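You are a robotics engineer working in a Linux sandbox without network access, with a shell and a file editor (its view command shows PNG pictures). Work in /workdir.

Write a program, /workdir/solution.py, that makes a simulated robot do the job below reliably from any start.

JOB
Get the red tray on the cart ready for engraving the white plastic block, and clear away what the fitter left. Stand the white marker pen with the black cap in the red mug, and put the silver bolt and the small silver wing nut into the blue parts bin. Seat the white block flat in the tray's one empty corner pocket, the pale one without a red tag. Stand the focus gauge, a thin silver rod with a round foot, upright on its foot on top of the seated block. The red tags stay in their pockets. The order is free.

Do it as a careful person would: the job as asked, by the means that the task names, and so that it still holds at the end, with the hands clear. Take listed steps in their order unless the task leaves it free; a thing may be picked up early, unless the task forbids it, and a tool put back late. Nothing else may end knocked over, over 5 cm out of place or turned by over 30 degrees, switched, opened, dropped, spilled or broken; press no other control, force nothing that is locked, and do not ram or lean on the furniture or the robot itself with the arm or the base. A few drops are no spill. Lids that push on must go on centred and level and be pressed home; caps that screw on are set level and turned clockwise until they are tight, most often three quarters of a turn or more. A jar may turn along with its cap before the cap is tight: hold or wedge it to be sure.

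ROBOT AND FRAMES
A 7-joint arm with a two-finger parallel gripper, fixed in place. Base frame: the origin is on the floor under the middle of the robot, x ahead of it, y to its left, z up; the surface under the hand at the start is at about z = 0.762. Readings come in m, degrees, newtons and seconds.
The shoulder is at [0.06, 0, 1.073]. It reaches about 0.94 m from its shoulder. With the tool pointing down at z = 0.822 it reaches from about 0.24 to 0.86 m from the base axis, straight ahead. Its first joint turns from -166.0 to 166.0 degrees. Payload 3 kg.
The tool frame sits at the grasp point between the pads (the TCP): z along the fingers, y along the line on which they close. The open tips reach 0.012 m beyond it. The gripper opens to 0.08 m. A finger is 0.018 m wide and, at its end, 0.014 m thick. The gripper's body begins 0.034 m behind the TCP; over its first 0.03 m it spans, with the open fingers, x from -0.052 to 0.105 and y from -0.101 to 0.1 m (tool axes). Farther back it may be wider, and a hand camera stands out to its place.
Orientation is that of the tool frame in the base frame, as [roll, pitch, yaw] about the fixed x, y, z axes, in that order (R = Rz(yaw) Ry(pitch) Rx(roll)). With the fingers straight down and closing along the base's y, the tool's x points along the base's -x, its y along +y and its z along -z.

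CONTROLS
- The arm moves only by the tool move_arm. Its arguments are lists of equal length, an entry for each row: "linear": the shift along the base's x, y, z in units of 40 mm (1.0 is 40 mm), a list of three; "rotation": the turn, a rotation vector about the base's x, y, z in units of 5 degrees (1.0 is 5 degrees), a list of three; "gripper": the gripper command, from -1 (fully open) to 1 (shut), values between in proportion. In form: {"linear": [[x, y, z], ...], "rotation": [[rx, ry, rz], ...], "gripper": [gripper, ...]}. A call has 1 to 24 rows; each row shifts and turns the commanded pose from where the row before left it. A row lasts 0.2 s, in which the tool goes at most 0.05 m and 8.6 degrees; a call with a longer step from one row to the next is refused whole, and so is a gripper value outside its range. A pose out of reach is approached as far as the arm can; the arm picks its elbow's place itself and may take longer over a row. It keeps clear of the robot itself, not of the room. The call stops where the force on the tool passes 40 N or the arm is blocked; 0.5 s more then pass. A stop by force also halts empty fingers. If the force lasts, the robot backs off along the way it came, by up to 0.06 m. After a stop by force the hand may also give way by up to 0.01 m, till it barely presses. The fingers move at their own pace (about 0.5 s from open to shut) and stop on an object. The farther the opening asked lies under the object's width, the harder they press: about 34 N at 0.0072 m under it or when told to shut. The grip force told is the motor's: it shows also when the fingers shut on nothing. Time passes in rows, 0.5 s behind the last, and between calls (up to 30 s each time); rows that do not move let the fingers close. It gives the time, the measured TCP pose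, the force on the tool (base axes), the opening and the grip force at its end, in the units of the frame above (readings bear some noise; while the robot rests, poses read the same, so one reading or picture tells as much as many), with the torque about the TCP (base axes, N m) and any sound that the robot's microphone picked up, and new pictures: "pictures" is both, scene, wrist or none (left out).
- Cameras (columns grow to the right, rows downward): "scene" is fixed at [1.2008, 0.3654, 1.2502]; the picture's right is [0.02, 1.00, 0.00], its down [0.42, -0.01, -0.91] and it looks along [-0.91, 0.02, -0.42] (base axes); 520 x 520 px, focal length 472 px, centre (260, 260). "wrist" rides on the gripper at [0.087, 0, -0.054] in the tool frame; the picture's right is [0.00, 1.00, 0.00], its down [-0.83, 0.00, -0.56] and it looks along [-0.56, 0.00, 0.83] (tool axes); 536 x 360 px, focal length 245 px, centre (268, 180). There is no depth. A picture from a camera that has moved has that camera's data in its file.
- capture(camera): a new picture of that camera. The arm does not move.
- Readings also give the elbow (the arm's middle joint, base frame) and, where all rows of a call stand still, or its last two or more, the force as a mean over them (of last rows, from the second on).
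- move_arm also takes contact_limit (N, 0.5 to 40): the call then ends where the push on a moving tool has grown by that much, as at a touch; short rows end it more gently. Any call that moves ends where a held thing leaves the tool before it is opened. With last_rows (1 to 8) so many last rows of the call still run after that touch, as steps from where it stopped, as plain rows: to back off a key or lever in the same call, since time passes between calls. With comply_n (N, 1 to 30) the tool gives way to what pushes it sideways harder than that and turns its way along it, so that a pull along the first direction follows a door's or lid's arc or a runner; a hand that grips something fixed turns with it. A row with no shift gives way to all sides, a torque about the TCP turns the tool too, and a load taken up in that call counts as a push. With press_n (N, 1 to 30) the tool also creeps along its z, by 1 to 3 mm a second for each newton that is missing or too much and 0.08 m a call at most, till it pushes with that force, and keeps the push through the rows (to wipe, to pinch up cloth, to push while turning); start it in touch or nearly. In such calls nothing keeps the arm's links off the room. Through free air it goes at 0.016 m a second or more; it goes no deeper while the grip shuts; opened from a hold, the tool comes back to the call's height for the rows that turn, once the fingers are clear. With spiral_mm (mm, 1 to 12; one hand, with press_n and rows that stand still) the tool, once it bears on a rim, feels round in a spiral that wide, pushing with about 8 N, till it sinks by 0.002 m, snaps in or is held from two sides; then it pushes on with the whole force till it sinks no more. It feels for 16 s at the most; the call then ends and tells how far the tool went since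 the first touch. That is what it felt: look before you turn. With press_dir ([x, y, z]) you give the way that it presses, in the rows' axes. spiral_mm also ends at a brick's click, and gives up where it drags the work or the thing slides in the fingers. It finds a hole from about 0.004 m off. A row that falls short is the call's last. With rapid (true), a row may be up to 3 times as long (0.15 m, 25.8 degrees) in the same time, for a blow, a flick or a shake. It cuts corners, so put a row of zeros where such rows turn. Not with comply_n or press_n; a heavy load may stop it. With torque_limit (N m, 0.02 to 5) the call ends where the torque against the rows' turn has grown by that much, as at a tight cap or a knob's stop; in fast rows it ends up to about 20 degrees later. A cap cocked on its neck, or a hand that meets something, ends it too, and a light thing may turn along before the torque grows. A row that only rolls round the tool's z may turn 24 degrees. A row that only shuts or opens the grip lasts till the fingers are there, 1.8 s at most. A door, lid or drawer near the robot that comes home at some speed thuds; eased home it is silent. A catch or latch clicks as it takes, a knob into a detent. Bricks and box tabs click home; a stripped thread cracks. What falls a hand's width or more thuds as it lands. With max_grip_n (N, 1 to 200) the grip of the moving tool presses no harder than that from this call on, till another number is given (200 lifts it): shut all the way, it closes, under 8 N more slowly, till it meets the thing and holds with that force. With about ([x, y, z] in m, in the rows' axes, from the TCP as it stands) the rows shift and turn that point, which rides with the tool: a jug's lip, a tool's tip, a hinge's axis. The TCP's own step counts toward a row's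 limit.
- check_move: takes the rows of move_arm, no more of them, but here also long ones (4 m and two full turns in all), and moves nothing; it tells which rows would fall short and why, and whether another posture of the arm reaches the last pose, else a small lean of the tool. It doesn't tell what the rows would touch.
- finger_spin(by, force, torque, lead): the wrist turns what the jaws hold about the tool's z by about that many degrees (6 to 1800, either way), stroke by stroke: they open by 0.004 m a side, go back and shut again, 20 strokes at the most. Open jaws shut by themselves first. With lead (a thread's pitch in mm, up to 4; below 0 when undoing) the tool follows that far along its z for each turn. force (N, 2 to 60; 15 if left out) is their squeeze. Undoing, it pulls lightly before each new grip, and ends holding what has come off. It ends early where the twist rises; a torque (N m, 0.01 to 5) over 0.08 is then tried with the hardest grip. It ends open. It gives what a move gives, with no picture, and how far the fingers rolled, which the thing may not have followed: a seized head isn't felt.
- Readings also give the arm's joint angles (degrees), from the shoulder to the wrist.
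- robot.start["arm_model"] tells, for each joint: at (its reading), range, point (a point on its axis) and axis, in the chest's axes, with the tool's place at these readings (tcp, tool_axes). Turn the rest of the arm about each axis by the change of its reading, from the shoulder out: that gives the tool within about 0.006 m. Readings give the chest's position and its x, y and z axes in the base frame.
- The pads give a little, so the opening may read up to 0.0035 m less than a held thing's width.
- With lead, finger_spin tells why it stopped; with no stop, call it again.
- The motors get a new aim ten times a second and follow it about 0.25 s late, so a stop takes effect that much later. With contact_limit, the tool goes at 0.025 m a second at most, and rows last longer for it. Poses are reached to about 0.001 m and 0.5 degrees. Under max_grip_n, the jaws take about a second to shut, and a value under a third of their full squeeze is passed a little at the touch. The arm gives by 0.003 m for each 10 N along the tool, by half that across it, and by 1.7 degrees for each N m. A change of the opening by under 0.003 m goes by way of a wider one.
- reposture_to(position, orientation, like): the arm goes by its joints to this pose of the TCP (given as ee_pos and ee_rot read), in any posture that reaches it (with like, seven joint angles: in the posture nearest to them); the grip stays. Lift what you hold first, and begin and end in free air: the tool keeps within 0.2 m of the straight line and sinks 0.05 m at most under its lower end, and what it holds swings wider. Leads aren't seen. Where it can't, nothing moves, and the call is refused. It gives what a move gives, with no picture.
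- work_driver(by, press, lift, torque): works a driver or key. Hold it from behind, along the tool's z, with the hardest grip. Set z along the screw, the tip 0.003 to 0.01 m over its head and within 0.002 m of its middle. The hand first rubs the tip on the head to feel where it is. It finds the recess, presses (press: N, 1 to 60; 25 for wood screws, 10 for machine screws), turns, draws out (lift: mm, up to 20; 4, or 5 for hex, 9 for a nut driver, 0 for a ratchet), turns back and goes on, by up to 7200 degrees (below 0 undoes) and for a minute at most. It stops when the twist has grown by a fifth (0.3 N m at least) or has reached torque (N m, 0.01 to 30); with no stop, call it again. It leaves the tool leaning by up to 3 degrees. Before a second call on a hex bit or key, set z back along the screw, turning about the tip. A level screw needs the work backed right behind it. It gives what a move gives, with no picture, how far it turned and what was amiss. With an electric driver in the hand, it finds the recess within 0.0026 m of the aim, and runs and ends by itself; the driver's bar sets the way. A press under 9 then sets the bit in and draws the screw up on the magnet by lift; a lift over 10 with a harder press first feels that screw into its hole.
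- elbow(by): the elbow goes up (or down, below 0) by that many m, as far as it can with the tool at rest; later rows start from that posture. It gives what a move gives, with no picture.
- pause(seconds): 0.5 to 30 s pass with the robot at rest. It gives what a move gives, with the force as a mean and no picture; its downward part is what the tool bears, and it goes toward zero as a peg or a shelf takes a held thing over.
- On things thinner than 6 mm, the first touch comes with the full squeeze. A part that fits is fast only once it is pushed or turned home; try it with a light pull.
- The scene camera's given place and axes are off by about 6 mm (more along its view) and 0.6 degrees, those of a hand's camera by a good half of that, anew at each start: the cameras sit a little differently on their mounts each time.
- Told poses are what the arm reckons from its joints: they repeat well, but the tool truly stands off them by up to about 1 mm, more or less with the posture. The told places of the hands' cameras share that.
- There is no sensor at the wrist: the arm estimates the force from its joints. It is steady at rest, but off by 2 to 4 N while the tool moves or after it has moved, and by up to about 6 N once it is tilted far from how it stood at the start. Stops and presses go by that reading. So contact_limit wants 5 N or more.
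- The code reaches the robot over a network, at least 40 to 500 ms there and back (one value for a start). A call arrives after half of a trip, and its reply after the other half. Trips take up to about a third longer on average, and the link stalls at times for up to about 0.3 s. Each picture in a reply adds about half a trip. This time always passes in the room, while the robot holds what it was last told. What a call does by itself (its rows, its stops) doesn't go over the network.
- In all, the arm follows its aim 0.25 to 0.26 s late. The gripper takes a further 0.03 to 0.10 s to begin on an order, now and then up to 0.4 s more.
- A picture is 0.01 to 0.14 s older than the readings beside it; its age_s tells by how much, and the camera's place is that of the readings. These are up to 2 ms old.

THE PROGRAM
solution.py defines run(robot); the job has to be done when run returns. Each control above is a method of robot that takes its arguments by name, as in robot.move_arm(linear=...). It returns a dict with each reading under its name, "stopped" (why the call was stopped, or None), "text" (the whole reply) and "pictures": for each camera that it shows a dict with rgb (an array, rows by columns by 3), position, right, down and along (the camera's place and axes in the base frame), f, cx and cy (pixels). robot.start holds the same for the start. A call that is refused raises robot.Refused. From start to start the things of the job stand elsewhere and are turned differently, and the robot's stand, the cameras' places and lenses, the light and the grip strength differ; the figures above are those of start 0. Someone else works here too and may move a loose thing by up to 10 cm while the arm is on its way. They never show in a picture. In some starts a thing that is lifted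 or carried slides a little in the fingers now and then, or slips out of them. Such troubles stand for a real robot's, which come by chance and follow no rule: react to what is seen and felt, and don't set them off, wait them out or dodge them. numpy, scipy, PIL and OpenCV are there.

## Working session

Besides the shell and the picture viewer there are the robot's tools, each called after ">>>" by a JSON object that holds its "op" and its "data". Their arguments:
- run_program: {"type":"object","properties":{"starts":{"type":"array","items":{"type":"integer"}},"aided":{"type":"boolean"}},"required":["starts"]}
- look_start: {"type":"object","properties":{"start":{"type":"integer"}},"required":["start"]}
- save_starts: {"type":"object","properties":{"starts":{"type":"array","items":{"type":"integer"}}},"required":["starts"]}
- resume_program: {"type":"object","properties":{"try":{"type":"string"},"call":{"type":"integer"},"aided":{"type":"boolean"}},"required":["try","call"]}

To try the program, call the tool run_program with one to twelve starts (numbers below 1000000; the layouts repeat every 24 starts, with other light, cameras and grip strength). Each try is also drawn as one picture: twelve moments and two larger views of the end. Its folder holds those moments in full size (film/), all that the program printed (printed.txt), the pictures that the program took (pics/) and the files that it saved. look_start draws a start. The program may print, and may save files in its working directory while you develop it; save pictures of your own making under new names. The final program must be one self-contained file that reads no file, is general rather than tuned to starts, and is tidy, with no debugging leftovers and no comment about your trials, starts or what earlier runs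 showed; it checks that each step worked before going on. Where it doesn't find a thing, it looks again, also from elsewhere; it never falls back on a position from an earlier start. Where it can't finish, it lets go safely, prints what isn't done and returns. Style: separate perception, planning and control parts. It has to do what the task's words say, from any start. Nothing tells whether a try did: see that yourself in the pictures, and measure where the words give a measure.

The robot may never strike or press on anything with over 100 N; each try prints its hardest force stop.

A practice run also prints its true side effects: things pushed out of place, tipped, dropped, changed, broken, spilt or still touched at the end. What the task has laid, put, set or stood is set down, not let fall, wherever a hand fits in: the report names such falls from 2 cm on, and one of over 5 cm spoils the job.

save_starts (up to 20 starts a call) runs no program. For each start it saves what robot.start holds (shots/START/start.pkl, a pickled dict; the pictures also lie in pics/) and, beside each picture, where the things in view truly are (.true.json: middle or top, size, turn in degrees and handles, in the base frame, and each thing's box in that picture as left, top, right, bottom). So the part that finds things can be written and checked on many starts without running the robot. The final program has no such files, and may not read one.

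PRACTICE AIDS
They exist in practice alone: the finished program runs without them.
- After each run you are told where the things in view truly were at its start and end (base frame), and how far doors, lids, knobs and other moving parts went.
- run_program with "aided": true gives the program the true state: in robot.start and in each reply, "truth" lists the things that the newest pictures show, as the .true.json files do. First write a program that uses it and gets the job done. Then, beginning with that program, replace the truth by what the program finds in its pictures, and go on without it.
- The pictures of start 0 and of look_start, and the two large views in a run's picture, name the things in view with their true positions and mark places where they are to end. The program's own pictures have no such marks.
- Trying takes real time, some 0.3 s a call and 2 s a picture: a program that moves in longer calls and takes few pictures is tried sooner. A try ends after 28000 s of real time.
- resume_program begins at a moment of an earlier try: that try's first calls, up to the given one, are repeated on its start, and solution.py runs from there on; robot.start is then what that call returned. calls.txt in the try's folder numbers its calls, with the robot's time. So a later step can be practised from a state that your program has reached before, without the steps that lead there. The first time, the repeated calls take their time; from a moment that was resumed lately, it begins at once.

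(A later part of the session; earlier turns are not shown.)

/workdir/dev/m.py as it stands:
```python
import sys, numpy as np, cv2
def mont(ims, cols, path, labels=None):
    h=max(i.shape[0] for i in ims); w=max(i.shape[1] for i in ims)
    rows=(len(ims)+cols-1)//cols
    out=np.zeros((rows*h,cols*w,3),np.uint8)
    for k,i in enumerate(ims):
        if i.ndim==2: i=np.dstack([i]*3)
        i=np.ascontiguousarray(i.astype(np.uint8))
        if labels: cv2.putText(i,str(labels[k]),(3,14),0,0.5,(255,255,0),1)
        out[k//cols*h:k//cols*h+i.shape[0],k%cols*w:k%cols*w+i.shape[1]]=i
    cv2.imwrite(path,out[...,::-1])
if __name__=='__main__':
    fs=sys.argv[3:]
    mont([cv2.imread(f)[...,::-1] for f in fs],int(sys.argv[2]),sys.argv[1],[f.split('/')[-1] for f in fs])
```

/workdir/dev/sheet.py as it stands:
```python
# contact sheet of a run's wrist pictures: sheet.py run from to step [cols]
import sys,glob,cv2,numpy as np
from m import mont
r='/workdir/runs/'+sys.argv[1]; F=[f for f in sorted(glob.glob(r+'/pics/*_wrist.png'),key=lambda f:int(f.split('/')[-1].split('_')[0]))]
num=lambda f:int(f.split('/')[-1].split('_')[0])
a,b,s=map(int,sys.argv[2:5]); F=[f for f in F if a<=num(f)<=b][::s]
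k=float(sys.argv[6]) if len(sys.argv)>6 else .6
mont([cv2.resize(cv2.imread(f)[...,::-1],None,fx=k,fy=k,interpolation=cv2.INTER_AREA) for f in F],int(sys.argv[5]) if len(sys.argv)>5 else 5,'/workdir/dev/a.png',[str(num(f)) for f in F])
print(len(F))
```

>>> {"op": "run_program", "data": {"starts": [168,169,170,171,172,173,174,175,176,177,178,179]}}

```text
start 168: the program ran to its end; ended at 604 s after 450 calls; force stops 0; side effects: none; picture: runs/036_start168/film.png
truly, at the start (base frame, m): marker pen middle [0.367, 0.562, 0.778], turned -45.0 degrees; red mug middle [0.016, 0.56, 0.811], turned 24.0 degrees; bolt middle [0.621, 0.566, 0.778], turned -45.0 degrees; parts bin middle [0.446, 0.1, 0.824], turned 33.0 degrees; wing nut middle [0.486, 0.705, 0.779], turned -45.0 degrees; white plastic block middle [0.361, 0.298, 0.769], turned 43.0 degrees; red tray corner pocket top [0.54, 0.445, 0.766], turned -42.0 degrees; focus gauge middle [0.213, 0.308, 0.798], turned -21.0 degrees; nut middle [0.455, 0.17, 0.77], turned 171.0 degrees; nut middle [0.431, 0.153, 0.77], turned 132.0 degrees; nut middle [0.438, 0.199, 0.77], turned 125.0 degrees; nut middle [0.421, 0.111, 0.77], turned 138.0 degrees; nut middle [0.411, 0.181, 0.77], turned 137.0 degrees
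truly, at the end (base frame, m): marker pen middle [0.008, 0.546, 0.832], turned -28.0 degrees; red mug middle [0.016, 0.56, 0.811], turned 24.0 degrees; parts bin middle [0.446, 0.1, 0.824], turned 33.0 degrees; white plastic block middle [0.539, 0.443, 0.773], turned -41.0 degrees; red tray corner pocket top [0.54, 0.445, 0.766], turned -41.0 degrees; focus gauge middle [0.537, 0.443, 0.817], turned -15.0 degrees; red tag blank middle [0.478, 0.499, 0.768], turned -41.0 degrees; red tag blank middle [0.576, 0.486, 0.768], turned -41.0 degrees; red tag blank middle [0.515, 0.541, 0.768], turned -41.0 degrees; red tag blank middle [0.627, 0.544, 0.768], turned -42.0 degrees; red tag blank middle [0.416, 0.554, 0.768], turned -42.0 degrees; red tray middle [0.509, 0.597, 0.765], turned -41.0 degrees; red tag blank middle [0.565, 0.598, 0.768], turned -42.0 degrees; red tag blank middle [0.453, 0.595, 0.768], turned -41.0 degrees; red tag blank middle [0.664, 0.585, 0.768], turned -41.0 degrees; red tag blank middle [0.504, 0.653, 0.768], turned -41.0 degrees
the block may have been moved
All done.

start 169: the program ran to its end; ended at 528 s after 405 calls; force stops 0; side effects: none; picture: runs/036_start169/film.png
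truly, at the start (base frame, m): marker pen middle [0.332, 0.597, 0.778], turned -45.0 degrees; red mug middle [0.081, 0.668, 0.811], turned 41.0 degrees; bolt middle [0.586, 0.601, 0.778], turned -45.0 degrees; parts bin middle [0.556, 0.185, 0.824], turned 87.0 degrees; wing nut middle [0.451, 0.74, 0.779], turned -45.0 degrees; white plastic block middle [0.221, 0.345, 0.769], turned -50.0 degrees; red tray corner pocket top [0.504, 0.48, 0.766], turned -42.0 degrees; focus gauge middle [0.414, 0.397, 0.798], turned 124.0 degrees
truly, at the end (base frame, m): marker pen middle [0.07, 0.668, 0.833], turned 77.0 degrees; red mug middle [0.081, 0.668, 0.811], turned 40.0 degrees; parts bin middle [0.556, 0.185, 0.824], turned 87.0 degrees; white plastic block middle [0.504, 0.48, 0.773], turned -41.0 degrees; red tray corner pocket top [0.504, 0.48, 0.766], turned -41.0 degrees; focus gauge middle [0.504, 0.479, 0.817], turned 135.0 degrees; red tag blank middle [0.541, 0.521, 0.768], turned -41.0 degrees; red tag blank middle [0.443, 0.535, 0.768], turned -41.0 degrees; red tag blank middle [0.479, 0.576, 0.768], turned -41.0 degrees; red tag blank middle [0.592, 0.579, 0.768], turned -42.0 degrees; red tag blank middle [0.53, 0.634, 0.768], turned -41.0 degrees; red tray middle [0.474, 0.632, 0.765], turned -41.0 degrees; red tag blank middle [0.628, 0.62, 0.768], turned -41.0 degrees; red tag blank middle [0.381, 0.589, 0.768], turned -41.0 degrees; red tag blank middle [0.417, 0.631, 0.768], turned -41.0 degrees; red tag blank middle [0.567, 0.675, 0.768], turned -41.0 degrees
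All done.

start 170: the program ran to its end; ended at 573 s after 405 calls; force stops 0; side effects: none; picture: runs/036_start170/film.png
truly, at the start (base frame, m): marker pen middle [0.332, 0.597, 0.778], turned -45.0 degrees; red mug middle [0.128, 0.637, 0.811], turned -137.0 degrees; bolt middle [0.586, 0.601, 0.778], turned -45.0 degrees; parts bin middle [0.67, 0.133, 0.824], turned 34.0 degrees; wing nut middle [0.451, 0.74, 0.779], turned -45.0 degrees; white plastic block middle [0.363, 0.456, 0.769], turned -9.0 degrees; red tray corner pocket top [0.504, 0.48, 0.766], turned -42.0 degrees; focus gauge middle [0.328, 0.386, 0.798], turned 74.0 degrees
truly, at the end (base frame, m): marker pen middle [0.15, 0.661, 0.833], turned 61.0 degrees; red mug middle [0.128, 0.637, 0.811], turned -137.0 degrees; bolt middle [0.679, 0.074, 0.775], turned 42.0 degrees; parts bin middle [0.67, 0.133, 0.824], turned 34.0 degrees; wing nut middle [0.652, 0.089, 0.776], turned -10.0 degrees; white plastic block middle [0.504, 0.481, 0.773], turned -42.0 degrees; red tray corner pocket top [0.504, 0.48, 0.766], turned -41.0 degrees; focus gauge middle [0.503, 0.48, 0.817], turned 75.0 degrees; red tag blank middle [0.541, 0.521, 0.768], turned -41.0 degrees; red tag blank middle [0.443, 0.535, 0.768], turned -41.0 degrees; red tag blank middle [0.479, 0.576, 0.768], turned -41.0 degrees; red tag blank middle [0.592, 0.579, 0.768], turned -42.0 degrees; red tag blank middle [0.53, 0.634, 0.768], turned -41.0 degrees; red tray middle [0.474, 0.632, 0.765], turned -41.0 degrees; red tag blank middle [0.628, 0.62, 0.768], turned -41.0 degrees; red tag blank middle [0.381, 0.589, 0.768], turned -41.0 degrees
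All done.

start 171: the program ran to its end; ended at 501 s after 413 calls; force stops 0; side effects: wing nut was let fall 2 cm into its place; picture: runs/036_start171/film.png
truly, at the start (base frame, m): marker pen middle [0.367, 0.562, 0.778], turned -45.0 degrees; red mug middle [0.23, 0.334, 0.811], turned -129.0 degrees; bolt middle [0.621, 0.566, 0.778], turned -45.0 degrees; parts bin middle [0.559, 0.095, 0.824], turned -38.0 degrees; wing nut middle [0.486, 0.705, 0.779], turned -45.0 degrees; white plastic block middle [0.504, 0.286, 0.769], turned -46.0 degrees; red tray corner pocket top [0.54, 0.445, 0.766], turned -42.0 degrees; focus gauge middle [0.347, 0.214, 0.798], turned -133.0 degrees
truly, at the end (base frame, m): marker pen middle [0.233, 0.339, 0.833], turned -120.0 degrees; red mug middle [0.23, 0.334, 0.811], turned -129.0 degrees; bolt middle [0.5, 0.059, 0.771], turned -8.0 degrees; parts bin middle [0.559, 0.095, 0.824], turned -38.0 degrees; white plastic block middle [0.54, 0.444, 0.773], turned -43.0 degrees; red tray corner pocket top [0.54, 0.445, 0.766], turned -41.0 degrees; focus gauge middle [0.542, 0.446, 0.817], turned -135.0 degrees; red tag blank middle [0.478, 0.499, 0.768], turned -41.0 degrees; red tag blank middle [0.576, 0.486, 0.768], turned -41.0 degrees; red tag blank middle [0.515, 0.541, 0.768], turned -41.0 degrees; red tag blank middle [0.627, 0.544, 0.768], turned -42.0 degrees; red tag blank middle [0.416, 0.554, 0.768], turned -41.0 degrees; red tray middle [0.509, 0.597, 0.765], turned -41.0 degrees; red tag blank middle [0.566, 0.598, 0.768], turned -41.0 degrees; red tag blank middle [0.453, 0.595, 0.768], turned -41.0 degrees; red tag blank middle [0.664, 0.585, 0.768], turned -41.0 degrees
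All done.

start 172: the program ran to its end; ended at 508 s after 413 calls; force stops 0; side effects: none; picture: runs/036_start172/film.png
truly, at the start (base frame, m): marker pen middle [0.607, 0.137, 0.778], turned -90.0 degrees; red mug middle [0.466, 0.255, 0.811], turned -8.0 degrees; bolt middle [0.789, -0.039, 0.778], turned -90.0 degrees; parts bin middle [0.42, -0.48, 0.824], turned 108.0 degrees; wing nut middle [0.792, 0.155, 0.779], turned -90.0 degrees; white plastic block middle [0.526, 0.027, 0.769], turned -1.0 degrees; red tray corner pocket top [0.646, -0.067, 0.766], turned -87.0 degrees; focus gauge middle [0.327, -0.136, 0.798], turned 107.0 degrees
truly, at the end (base frame, m): marker pen middle [0.437, 0.252, 0.833], turned -149.0 degrees; red mug middle [0.466, 0.255, 0.811], turned -8.0 degrees; parts bin middle [0.42, -0.48, 0.824], turned 108.0 degrees; white plastic block middle [0.646, -0.068, 0.773], turned -87.0 degrees; red tray corner pocket top [0.646, -0.067, 0.766], turned -87.0 degrees; focus gauge middle [0.645, -0.071, 0.817], turned 105.0 degrees; red tag blank middle [0.641, 0.015, 0.768], turned -87.0 degrees; red tag blank middle [0.702, -0.064, 0.768], turned -87.0 degrees; red tag blank middle [0.696, 0.018, 0.768], turned -87.0 degrees; red tag blank middle [0.778, -0.059, 0.768], turned -87.0 degrees; red tray middle [0.732, 0.062, 0.765], turned -87.0 degrees; red tag blank middle [0.636, 0.097, 0.768], turned -87.0 degrees; red tag blank middle [0.773, 0.023, 0.768], turned -87.0 degrees; red tag blank middle [0.691, 0.101, 0.768], turned -87.0 degrees; red tag blank middle [0.833, -0.056, 0.768], turned -87.0 degrees; red tag blank middle [0.768, 0.105, 0.768], turned -87.0 degrees
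All done.

start 173: the program ran to its end; ended at 506 s after 400 calls; force stops 0; side effects: none; picture: runs/036_start173/film.png
truly, at the start (base frame, m): marker pen middle [0.367, 0.562, 0.778], turned -45.0 degrees; red mug middle [0.231, 0.378, 0.811], turned -37.0 degrees; bolt middle [0.621, 0.566, 0.778], turned -45.0 degrees; parts bin middle [0.564, 0.043, 0.824], turned 75.0 degrees; wing nut middle [0.486, 0.705, 0.779], turned -45.0 degrees; white plastic block middle [0.488, 0.243, 0.769], turned 148.0 degrees; red tray corner pocket top [0.54, 0.445, 0.766], turned -41.0 degrees; focus gauge middle [0.356, 0.401, 0.798], turned -130.0 degrees; nut middle [0.492, 0.112, 0.77], turned 166.0 degrees; nut middle [0.484, 0.082, 0.77], turned 178.0 degrees; nut middle [0.475, 0.051, 0.77], turned 168.0 degrees; nut middle [0.524, 0.102, 0.77], turned -148.0 degrees; nut middle [0.517, 0.074, 0.77], turned 173.0 degrees; nut middle [0.472, 0.023, 0.77], turned -162.0 degrees; nut middle [0.509, 0.042, 0.77], turned -176.0 degrees; nut middle [0.503, 0.015, 0.77], turned -165.0 degrees
truly, at the end (base frame, m): marker pen middle [0.208, 0.403, 0.834], turned -63.0 degrees; red mug middle [0.231, 0.378, 0.811], turned -37.0 degrees; parts bin middle [0.564, 0.043, 0.824], turned 75.0 degrees; white plastic block middle [0.54, 0.446, 0.773], turned 139.0 degrees; red tray corner pocket top [0.54, 0.445, 0.766], turned -41.0 degrees; focus gauge middle [0.54, 0.446, 0.817], turned -134.0 degrees; red tag blank middle [0.576, 0.486, 0.768], turned -41.0 degrees; red tag blank middle [0.627, 0.544, 0.768], turned -41.0 degrees; red tag blank middle [0.514, 0.541, 0.768], turned -41.0 degrees; red tag blank middle [0.478, 0.5, 0.768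], turned -41.0 degrees; red tag blank middle [0.565, 0.599, 0.768], turned -41.0 degrees; red tag blank middle [0.664, 0.585, 0.768], turned -41.0 degrees; red tray middle [0.509, 0.597, 0.765], turned -41.0 degrees; red tag blank middle [0.602, 0.64, 0.768], turned -41.0 degrees; red tag blank middle [0.452, 0.595, 0.768], turned -41.0 degrees; red tag blank middle [0.416, 0.554, 0.768], turned -41.0 degrees
All done.

start 174: the program ran to its end; ended at 824 s after 655 calls; force stops 0; side effects: none; picture: runs/036_start174/film.png
truly, at the start (base frame, m): marker pen middle [0.657, 0.087, 0.778], turned -90.0 degrees; red mug middle [0.382, 0.265, 0.811], turned 159.0 degrees; bolt middle [0.839, -0.089, 0.778], turned -90.0 degrees; parts bin middle [0.391, -0.392, 0.824], turned 162.0 degrees; wing nut middle [0.842, 0.105, 0.779], turned -90.0 degrees; white plastic block middle [0.478, -0.207, 0.769], turned -86.0 degrees; red tray corner pocket top [0.696, -0.117, 0.766], turned -87.0 degrees; focus gauge middle [0.323, 0.027, 0.798], turned 27.0 degrees
truly, at the end (base frame, m): marker pen middle [0.387, 0.255, 0.833], turned 14.0 degrees; red mug middle [0.382, 0.265, 0.811], turned 159.0 degrees; parts bin middle [0.391, -0.392, 0.824], turned 162.0 degrees; white plastic block middle [0.696, -0.117, 0.773], turned -87.0 degrees; red tray corner pocket top [0.696, -0.117, 0.766], turned -87.0 degrees; focus gauge middle [0.696, -0.116, 0.817], turned -45.0 degrees; red tag blank middle [0.751, -0.114, 0.768], turned -87.0 degrees; red tag blank middle [0.691, -0.035, 0.768], turned -87.0 degrees; red tag blank middle [0.746, -0.032, 0.768], turned -87.0 degrees; red tag blank middle [0.828, -0.109, 0.768], turned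 -87.0 degrees; red tag blank middle [0.823, -0.027, 0.768], turned -87.0 degrees; red tray middle [0.782, 0.012, 0.765], turned -87.0 degrees; red tag blank middle [0.883, -0.106, 0.768], turned -87.0 degrees; red tag blank middle [0.686, 0.047, 0.768], turned -87.0 degrees; red tag blank middle [0.741, 0.051, 0.768], turned -87.0 degrees; red tag blank middle [0.878, -0.024, 0.768], turned -87.0 degrees
the pen slipped out of the fingers
the block slipped out of the fingers
the block slipped out of the fingers
the gauge slipped out of the fingers
All done.

start 175: the program ran to its end; ended at 615 s after 458 calls; force stops 0; side effects: none; picture: runs/036_start175/film.png
truly, at the start (base frame, m): marker pen middle [0.367, 0.562, 0.778], turned -45.0 degrees; red mug middle [0.058, 0.493, 0.811], turned -162.0 degrees; bolt middle [0.621, 0.566, 0.778], turned -45.0 degrees; parts bin middle [0.508, 0.173, 0.824], turned 127.0 degrees; wing nut middle [0.486, 0.705, 0.779], turned -45.0 degrees; white plastic block middle [0.36, 0.35, 0.769], turned -5.0 degrees; red tray corner pocket top [0.54, 0.445, 0.766], turned -42.0 degrees; focus gauge middle [0.303, 0.292, 0.798], turned 124.0 degrees; red tag blank middle [0.354, 0.609, 0.768], turned -42.0 degrees; red tag blank middle [0.416, 0.554, 0.768], turned -42.0 degrees; red tag blank middle [0.391, 0.65, 0.768], turned -42.0 degrees; red tag blank middle [0.478, 0.499, 0.768], turned -42.0 degrees; red tag blank middle [0.453, 0.595, 0.768], turned -42.0 degrees
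truly, at the end (base frame, m): marker pen middle [0.068, 0.509, 0.832], turned -59.0 degrees; red mug middle [0.058, 0.493, 0.811], turned -162.0 degrees; bolt middle [0.557, 0.234, 0.772], turned -85.0 degrees; parts bin middle [0.508, 0.173, 0.824], turned 127.0 degrees; white plastic block middle [0.539, 0.445, 0.773], turned -42.0 degrees; red tray corner pocket top [0.54, 0.445, 0.766], turned -41.0 degrees; focus gauge middle [0.54, 0.444, 0.817], turned 135.0 degrees; red tag blank middle [0.576, 0.486, 0.768], turned -41.0 degrees; red tag blank middle [0.478, 0.499, 0.768], turned -41.0 degrees; red tag blank middle [0.515, 0.541, 0.768], turned -41.0 degrees; red tag blank middle [0.627, 0.544, 0.768], turned -42.0 degrees; red tag blank middle [0.566, 0.598, 0.768], turned -41.0 degrees; red tray middle [0.509, 0.597, 0.765], turned -41.0 degrees; red tag blank middle [0.664, 0.585, 0.768], turned -41.0 degrees; red tag blank middle [0.416, 0.554, 0.768], turned -41.0 degrees; red tag blank middle [0.453, 0.595, 0.768], turned -41.0 degrees
the mug may have been moved
the block may have been moved
All done.

start 176: the program ran to its end; ended at 520 s after 446 calls; force stops 0; side effects: none; picture: runs/036_start176/film.png
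truly, at the start (base frame, m): marker pen middle [0.367, 0.562, 0.778], turned -45.0 degrees; red mug middle [0.082, 0.439, 0.811], turned -45.0 degrees; bolt middle [0.621, 0.566, 0.778], turned -45.0 degrees; parts bin middle [0.525, 0.036, 0.824], turned 66.0 degrees; wing nut middle [0.486, 0.705, 0.779], turned -45.0 degrees; white plastic block middle [0.429, 0.257, 0.769], turned 34.0 degrees; red tray corner pocket top [0.54, 0.445, 0.766], turned -42.0 degrees; focus gauge middle [0.227, 0.327, 0.798], turned -116.0 degrees; nut middle [0.466, 0.115, 0.77], turned 157.0 degrees; nut middle [0.453, 0.087, 0.77], turned 169.0 degrees; nut middle [0.439, 0.057, 0.77], turned 159.0 degrees; nut middle [0.496, 0.1, 0.77], turned -156.0 degrees; nut middle [0.484, 0.073, 0.77], turned 165.0 degrees; nut middle [0.432, 0.03, 0.77], turned -171.0 degrees; nut middle [0.471, 0.044, 0.77], turned 175.0 degrees; nut middle [0.461, 0.017, 0.77], turned -174.0 degrees
truly, at the end (base frame, m): marker pen middle [0.083, 0.443, 0.835], turned -28.0 degrees; red mug middle [0.082, 0.439, 0.811], turned -45.0 degrees; parts bin middle [0.525, 0.036, 0.824], turned 66.0 degrees; white plastic block middle [0.54, 0.444, 0.773], turned -41.0 degrees; red tray corner pocket top [0.54, 0.445, 0.766], turned -41.0 degrees; focus gauge middle [0.541, 0.445, 0.817], turned -120.0 degrees; red tag blank middle [0.576, 0.486, 0.768], turned -41.0 degrees; red tag blank middle [0.627, 0.544, 0.768], turned -41.0 degrees; red tag blank middle [0.515, 0.541, 0.768], turned -41.0 degrees; red tag blank middle [0.478, 0.499, 0.768], turned -41.0 degrees; red tag blank middle [0.566, 0.598, 0.768], turned -41.0 degrees; red tag blank middle [0.664, 0.585, 0.768], turned -41.0 degrees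; red tray middle [0.509, 0.597, 0.765], turned -41.0 degrees; red tag blank middle [0.602, 0.639, 0.768], turned -41.0 degrees; red tag blank middle [0.453, 0.595, 0.768], turned -41.0 degrees; red tag blank middle [0.416, 0.554, 0.768], turned -41.0 degrees
the block may have been moved
All done.

start 177: the program ran to its end; ended at 561 s after 407 calls; force stops 0; side effects: none; picture: runs/036_start177/film.png
truly, at the start (base frame, m): marker pen middle [0.527, -0.403, 0.778], turned -135.0 degrees; red mug middle [0.485, -0.083, 0.811], turned -42.0 degrees; bolt middle [0.53, -0.657, 0.778], turned -135.0 degrees; parts bin middle [0.094, -0.647, 0.824], turned 138.0 degrees; wing nut middle [0.669, -0.521, 0.779], turned -135.0 degrees; white plastic block middle [0.218, -0.513, 0.769], turned 110.0 degrees; red tray corner pocket top [0.409, -0.575, 0.766], turned -132.0 degrees; focus gauge middle [0.289, -0.278, 0.798], turned 102.0 degrees
truly, at the end (base frame, m): marker pen middle [0.458, -0.066, 0.833], turned 165.0 degrees; red mug middle [0.485, -0.083, 0.811], turned -42.0 degrees; parts bin middle [0.094, -0.647, 0.824], turned 138.0 degrees; white plastic block middle [0.41, -0.574, 0.773], turned 49.0 degrees; red tray corner pocket top [0.409, -0.575, 0.766], turned -131.0 degrees; focus gauge middle [0.409, -0.576, 0.817], turned 105.0 degrees; red tag blank middle [0.464, -0.513, 0.768], turned -131.0 degrees; red tag blank middle [0.451, -0.612, 0.768], turned -131.0 degrees; red tag blank middle [0.505, -0.55, 0.768], turned -131.0 degrees; red tag blank middle [0.519, -0.452, 0.768], turned -131.0 degrees; red tag blank middle [0.508, -0.663, 0.768], turned -132.0 degrees; red tray middle [0.561, -0.544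, 0.765], turned -131.0 degrees; red tag blank middle [0.563, -0.601, 0.768], turned -131.0 degrees; red tag blank middle [0.56, -0.488, 0.768], turned -131.0 degrees; red tag blank middle [0.549, -0.699, 0.768], turned -131.0 degrees; red tag blank middle [0.618, -0.539, 0.768], turned -131.0 degrees
All done.

start 178: the program ran to its end; ended at 2388 s after 1507 calls; force stops 0; side effects: none; picture: runs/036_start178/film.png
truly, at the start (base frame, m): marker pen middle [0.657, 0.138, 0.778], turned -90.0 degrees; red mug middle [0.396, 0.308, 0.811], turned 92.0 degrees; bolt middle [0.839, -0.039, 0.778], turned -90.0 degrees; parts bin middle [0.532, -0.322, 0.824], turned -176.0 degrees; wing nut middle [0.842, 0.155, 0.779], turned -90.0 degrees; white plastic block middle [0.507, 0.038, 0.769], turned -111.0 degrees; red tray corner pocket top [0.696, -0.067, 0.766], turned -87.0 degrees; focus gauge middle [0.436, 0.016, 0.798], turned -40.0 degrees
truly, at the end (base frame, m): marker pen middle [0.401, 0.301, 0.832], turned -107.0 degrees; red mug middle [0.396, 0.308, 0.811], turned 92.0 degrees; parts bin middle [0.532, -0.322, 0.824], turned -176.0 degrees; white plastic block middle [0.698, -0.068, 0.773], turned -86.0 degrees; red tray corner pocket top [0.696, -0.067, 0.766], turned -86.0 degrees; focus gauge middle [0.699, -0.068, 0.817], turned -45.0 degrees; nut middle [0.581, -0.401, 0.77], turned -53.0 degrees; nut middle [0.579, -0.37, 0.77], turned -56.0 degrees
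the nut slipped out of the fingers
the nut was not found
the nut was not found
the nut was not found
Not done: the wing nut in the bin

start 179: the program ran to its end; ended at 523 s after 411 calls; force stops 0; side effects: none; picture: runs/036_start179/film.png
truly, at the start (base frame, m): marker pen middle [0.332, 0.597, 0.778], turned -45.0 degrees; red mug middle [0.175, 0.317, 0.811], turned 146.0 degrees; bolt middle [0.586, 0.601, 0.778], turned -45.0 degrees; parts bin middle [0.487, 0.159, 0.824], turned -57.0 degrees; wing nut middle [0.451, 0.74, 0.779], turned -45.0 degrees; white plastic block middle [0.284, 0.39, 0.769], turned 172.0 degrees; red tray corner pocket top [0.504, 0.48, 0.766], turned -42.0 degrees; focus gauge middle [0.336, 0.199, 0.798], turned 91.0 degrees; nut middle [0.498, 0.184, 0.77], turned 47.0 degrees; nut middle [0.48, 0.21, 0.77], turned 81.0 degrees; nut middle [0.523, 0.2, 0.77], turned 52.0 degrees; nut middle [0.541, 0.174, 0.77], turned 42.0 degrees; nut middle [0.506, 0.224, 0.77], turned 63.0 degrees; nut middle [0.557, 0.15, 0.77], turned 81.0 degrees; nut middle [0.569, 0.193, 0.77], turned 47.0 degrees; nut middle [0.532, 0.241, 0.77], turned 66.0 degrees
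truly, at the end (base frame, m): marker pen middle [0.203, 0.303, 0.833], turned -11.0 degrees; red mug middle [0.175, 0.317, 0.811], turned 146.0 degrees; parts bin middle [0.487, 0.159, 0.824], turned -57.0 degrees; white plastic block middle [0.504, 0.48, 0.773], turned 139.0 degrees; red tray corner pocket top [0.504, 0.48, 0.766], turned -41.0 degrees; focus gauge middle [0.506, 0.479, 0.817], turned 94.0 degrees; red tag blank middle [0.443, 0.535, 0.768], turned -41.0 degrees; red tag blank middle [0.541, 0.521, 0.768], turned -41.0 degrees; red tag blank middle [0.479, 0.576, 0.768], turned -41.0 degrees; red tag blank middle [0.592, 0.579, 0.768], turned -42.0 degrees; red tag blank middle [0.381, 0.589, 0.768], turned -41.0 degrees; red tray middle [0.474, 0.632, 0.765], turned -41.0 degrees; red tag blank middle [0.53, 0.634, 0.768], turned -41.0 degrees; red tag blank middle [0.417, 0.631, 0.768], turned -41.0 degrees; red tag blank middle [0.628, 0.62, 0.768], turned -42.0 degrees; red tag blank middle [0.468, 0.688, 0.768], turned -41.0 degrees
All done.
```

```bash
cd /workdir/dev; export OMP_NUM_THREADS=1; python sheet.py 036_start178 235 400 1 7 .42; sed -n 236,275p ../runs/036_start178/calls.txt | tr '\n' ';'
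```

```text
25
236 413.0 s pause;237 413.5 s capture;238 415.6 s move_arm;239 417.1 s pause;240 417.6 s capture;241 419.3 s move_arm;242 421.5 s move_arm;243 423.4 s move_arm;244 425.1 s move_arm;245 425.9 s check_move;246 426.3 s check_move;247 432.0 s move_arm;248 433.4 s move_arm;249 434.0 s check_move;250 434.6 s check_move;251 437.6 s move_arm;252 439.0 s pause;253 439.5 s capture;254 440.4 s check_move;255 440.9 s check_move;256 444.7 s move_arm;257 446.0 s elbow;258 447.5 s pause;259 448.0 s capture;260 448.8 s check_move;261 449.2 s check_move;262 453.0 s move_arm;263 454.3 s elbow;264 455.8 s pause;265 456.3 s capture;266 458.2 s check_move;267 458.7 s check_move;268 461.4 s move_arm;269 462.7 s elbow;270 464.2 s pause;271 464.6 s capture;272 465.4 s check_move;273 465.9 s check_move;274 470.5 s move_arm;275 472.3 s elbow;
```

View /workdir/dev/a.png

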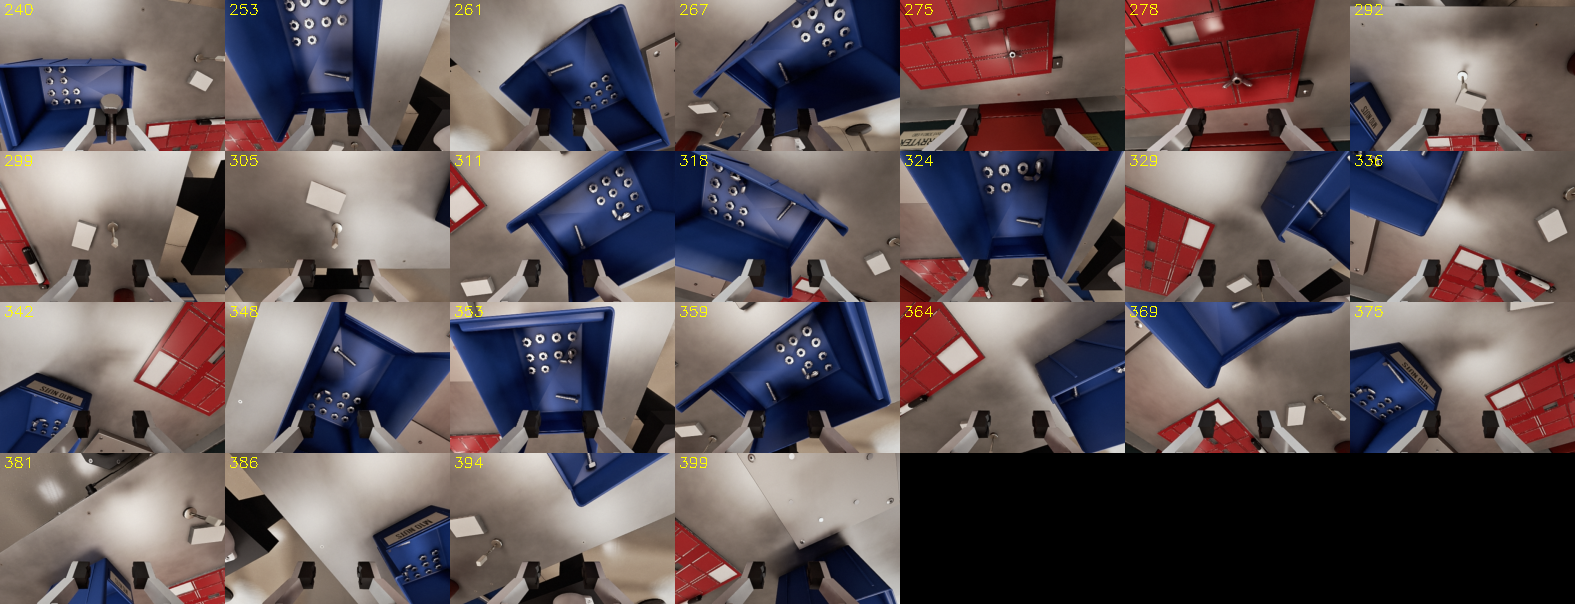

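```bash
cd /workdir/dev; export OMP_NUM_THREADS=1; cat > binsheet.py <<'E'
# the last close views into the bin of each try: binsheet.py run_prefix
import sys,glob,cv2,numpy as np
from m import mont
ims,lab=[],[]
for r in sorted(glob.glob(f'/workdir/runs/{sys.argv[1]}_start*')):
    num=lambda f:int(f.split('/')[-1].split('_')[0]); F=sorted(glob.glob(r+'/pics/*_wrist.png'),key=num); B=[]
    for f in F:
        im=cv2.imread(f); h=cv2.cvtColor(im,cv2.COLOR_BGR2HSV); b=((h[...,0]>100)&(h[...,0]<125)&(h[...,1]>130))
        if b[100:260,170:370].mean()>.7: B.append((f,im))
    for f,im in B[-3:][:2]:
        ims.append(cv2.resize(im[20:320,90:450,::-1],None,fx=.75,fy=.75,interpolation=cv2.INTER_AREA)); lab.append(r.split('start')[1]+':'+str(num(f)))
mont(ims,6,'/workdir/dev/a.png',lab)
E
python binsheet.py 036
```

```text
(no output)
```

View /workdir/dev/a.png

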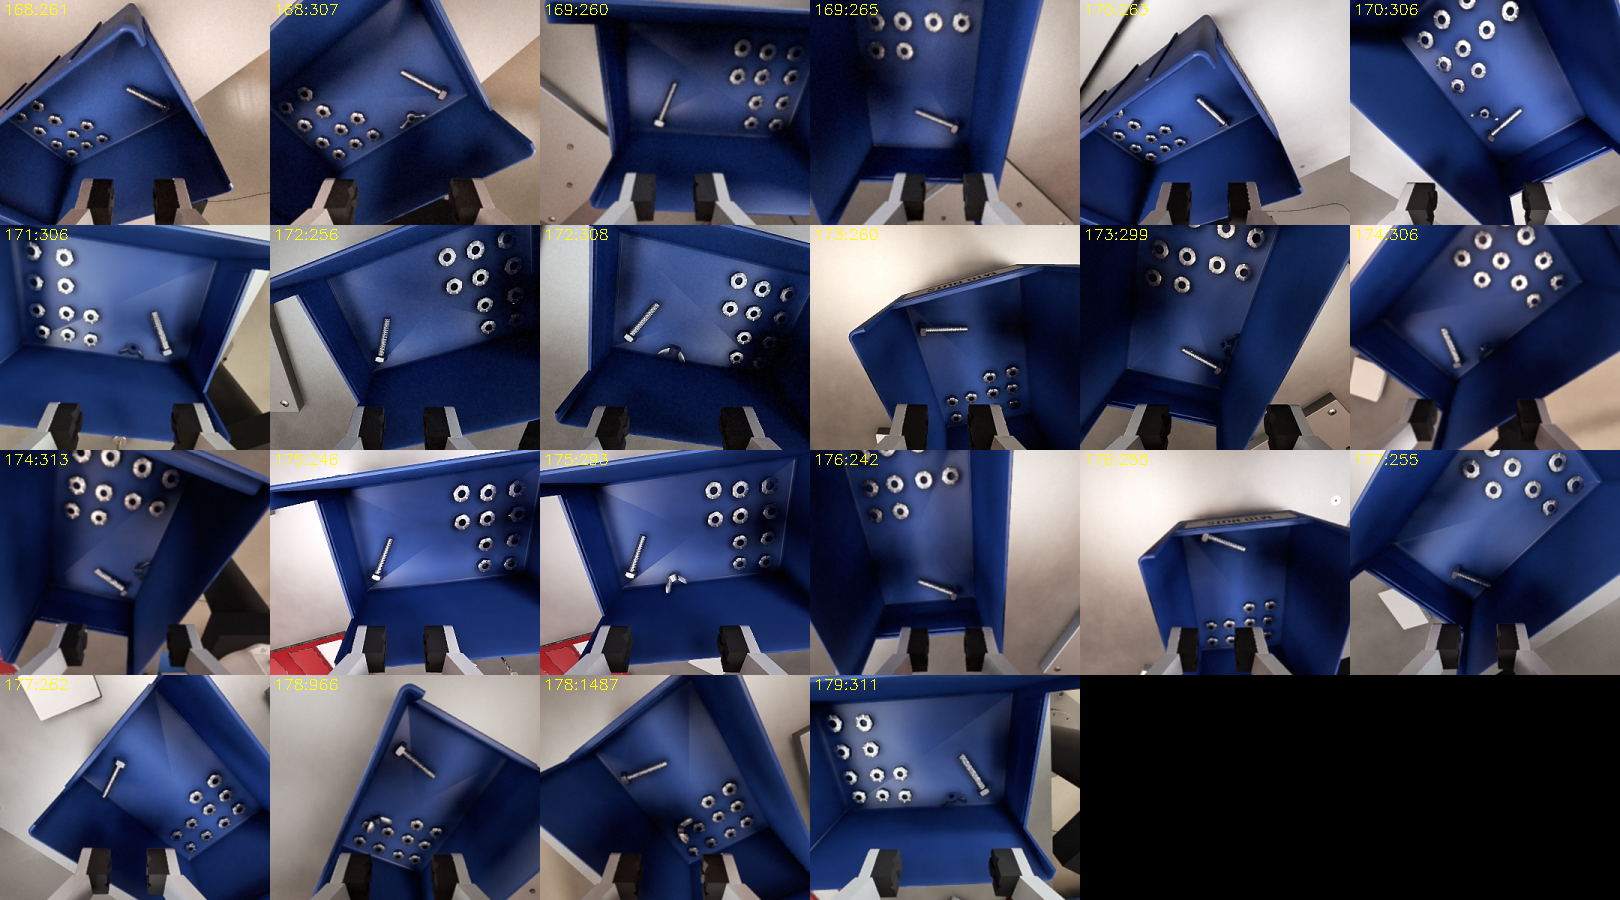

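```bash
cd /workdir/dev; export OMP_NUM_THREADS=1; cat > binsheet.py <<'E'
# the last views into the bin of each try: binsheet.py run_prefix n [starts]
import sys,glob,cv2,numpy as np
from m import mont
ims,lab=[],[]; n=int(sys.argv[2])
for r in sorted(glob.glob(f'/workdir/runs/{sys.argv[1]}_start*')):
    if sys.argv[3:] and r.split('start')[1] not in sys.argv[3:]: continue
    num=lambda f:int(f.split('/')[-1].split('_')[0]); F=sorted(glob.glob(r+'/pics/*_wrist.png'),key=num); B=[]
    for f in F:
        im=cv2.imread(f); h=cv2.cvtColor(im,cv2.COLOR_BGR2HSV); b=((h[...,0]>100)&(h[...,0]<125)&(h[...,1]>80))
        if b[120:240,190:350].mean()>.55: B.append((f,im))
    for f,im in B[-3:][:n]:
        ims.append(cv2.resize(im[30:300,110:430,::-1],None,fx=.8,fy=.8,interpolation=cv2.INTER_AREA)); lab.append(r.split('start')[1]+':'+str(num(f)))
mont(ims,6,'/workdir/dev/a.png',lab)
E
python binsheet.py 036 3 169 173 176 177
```

```text
(no output)
```

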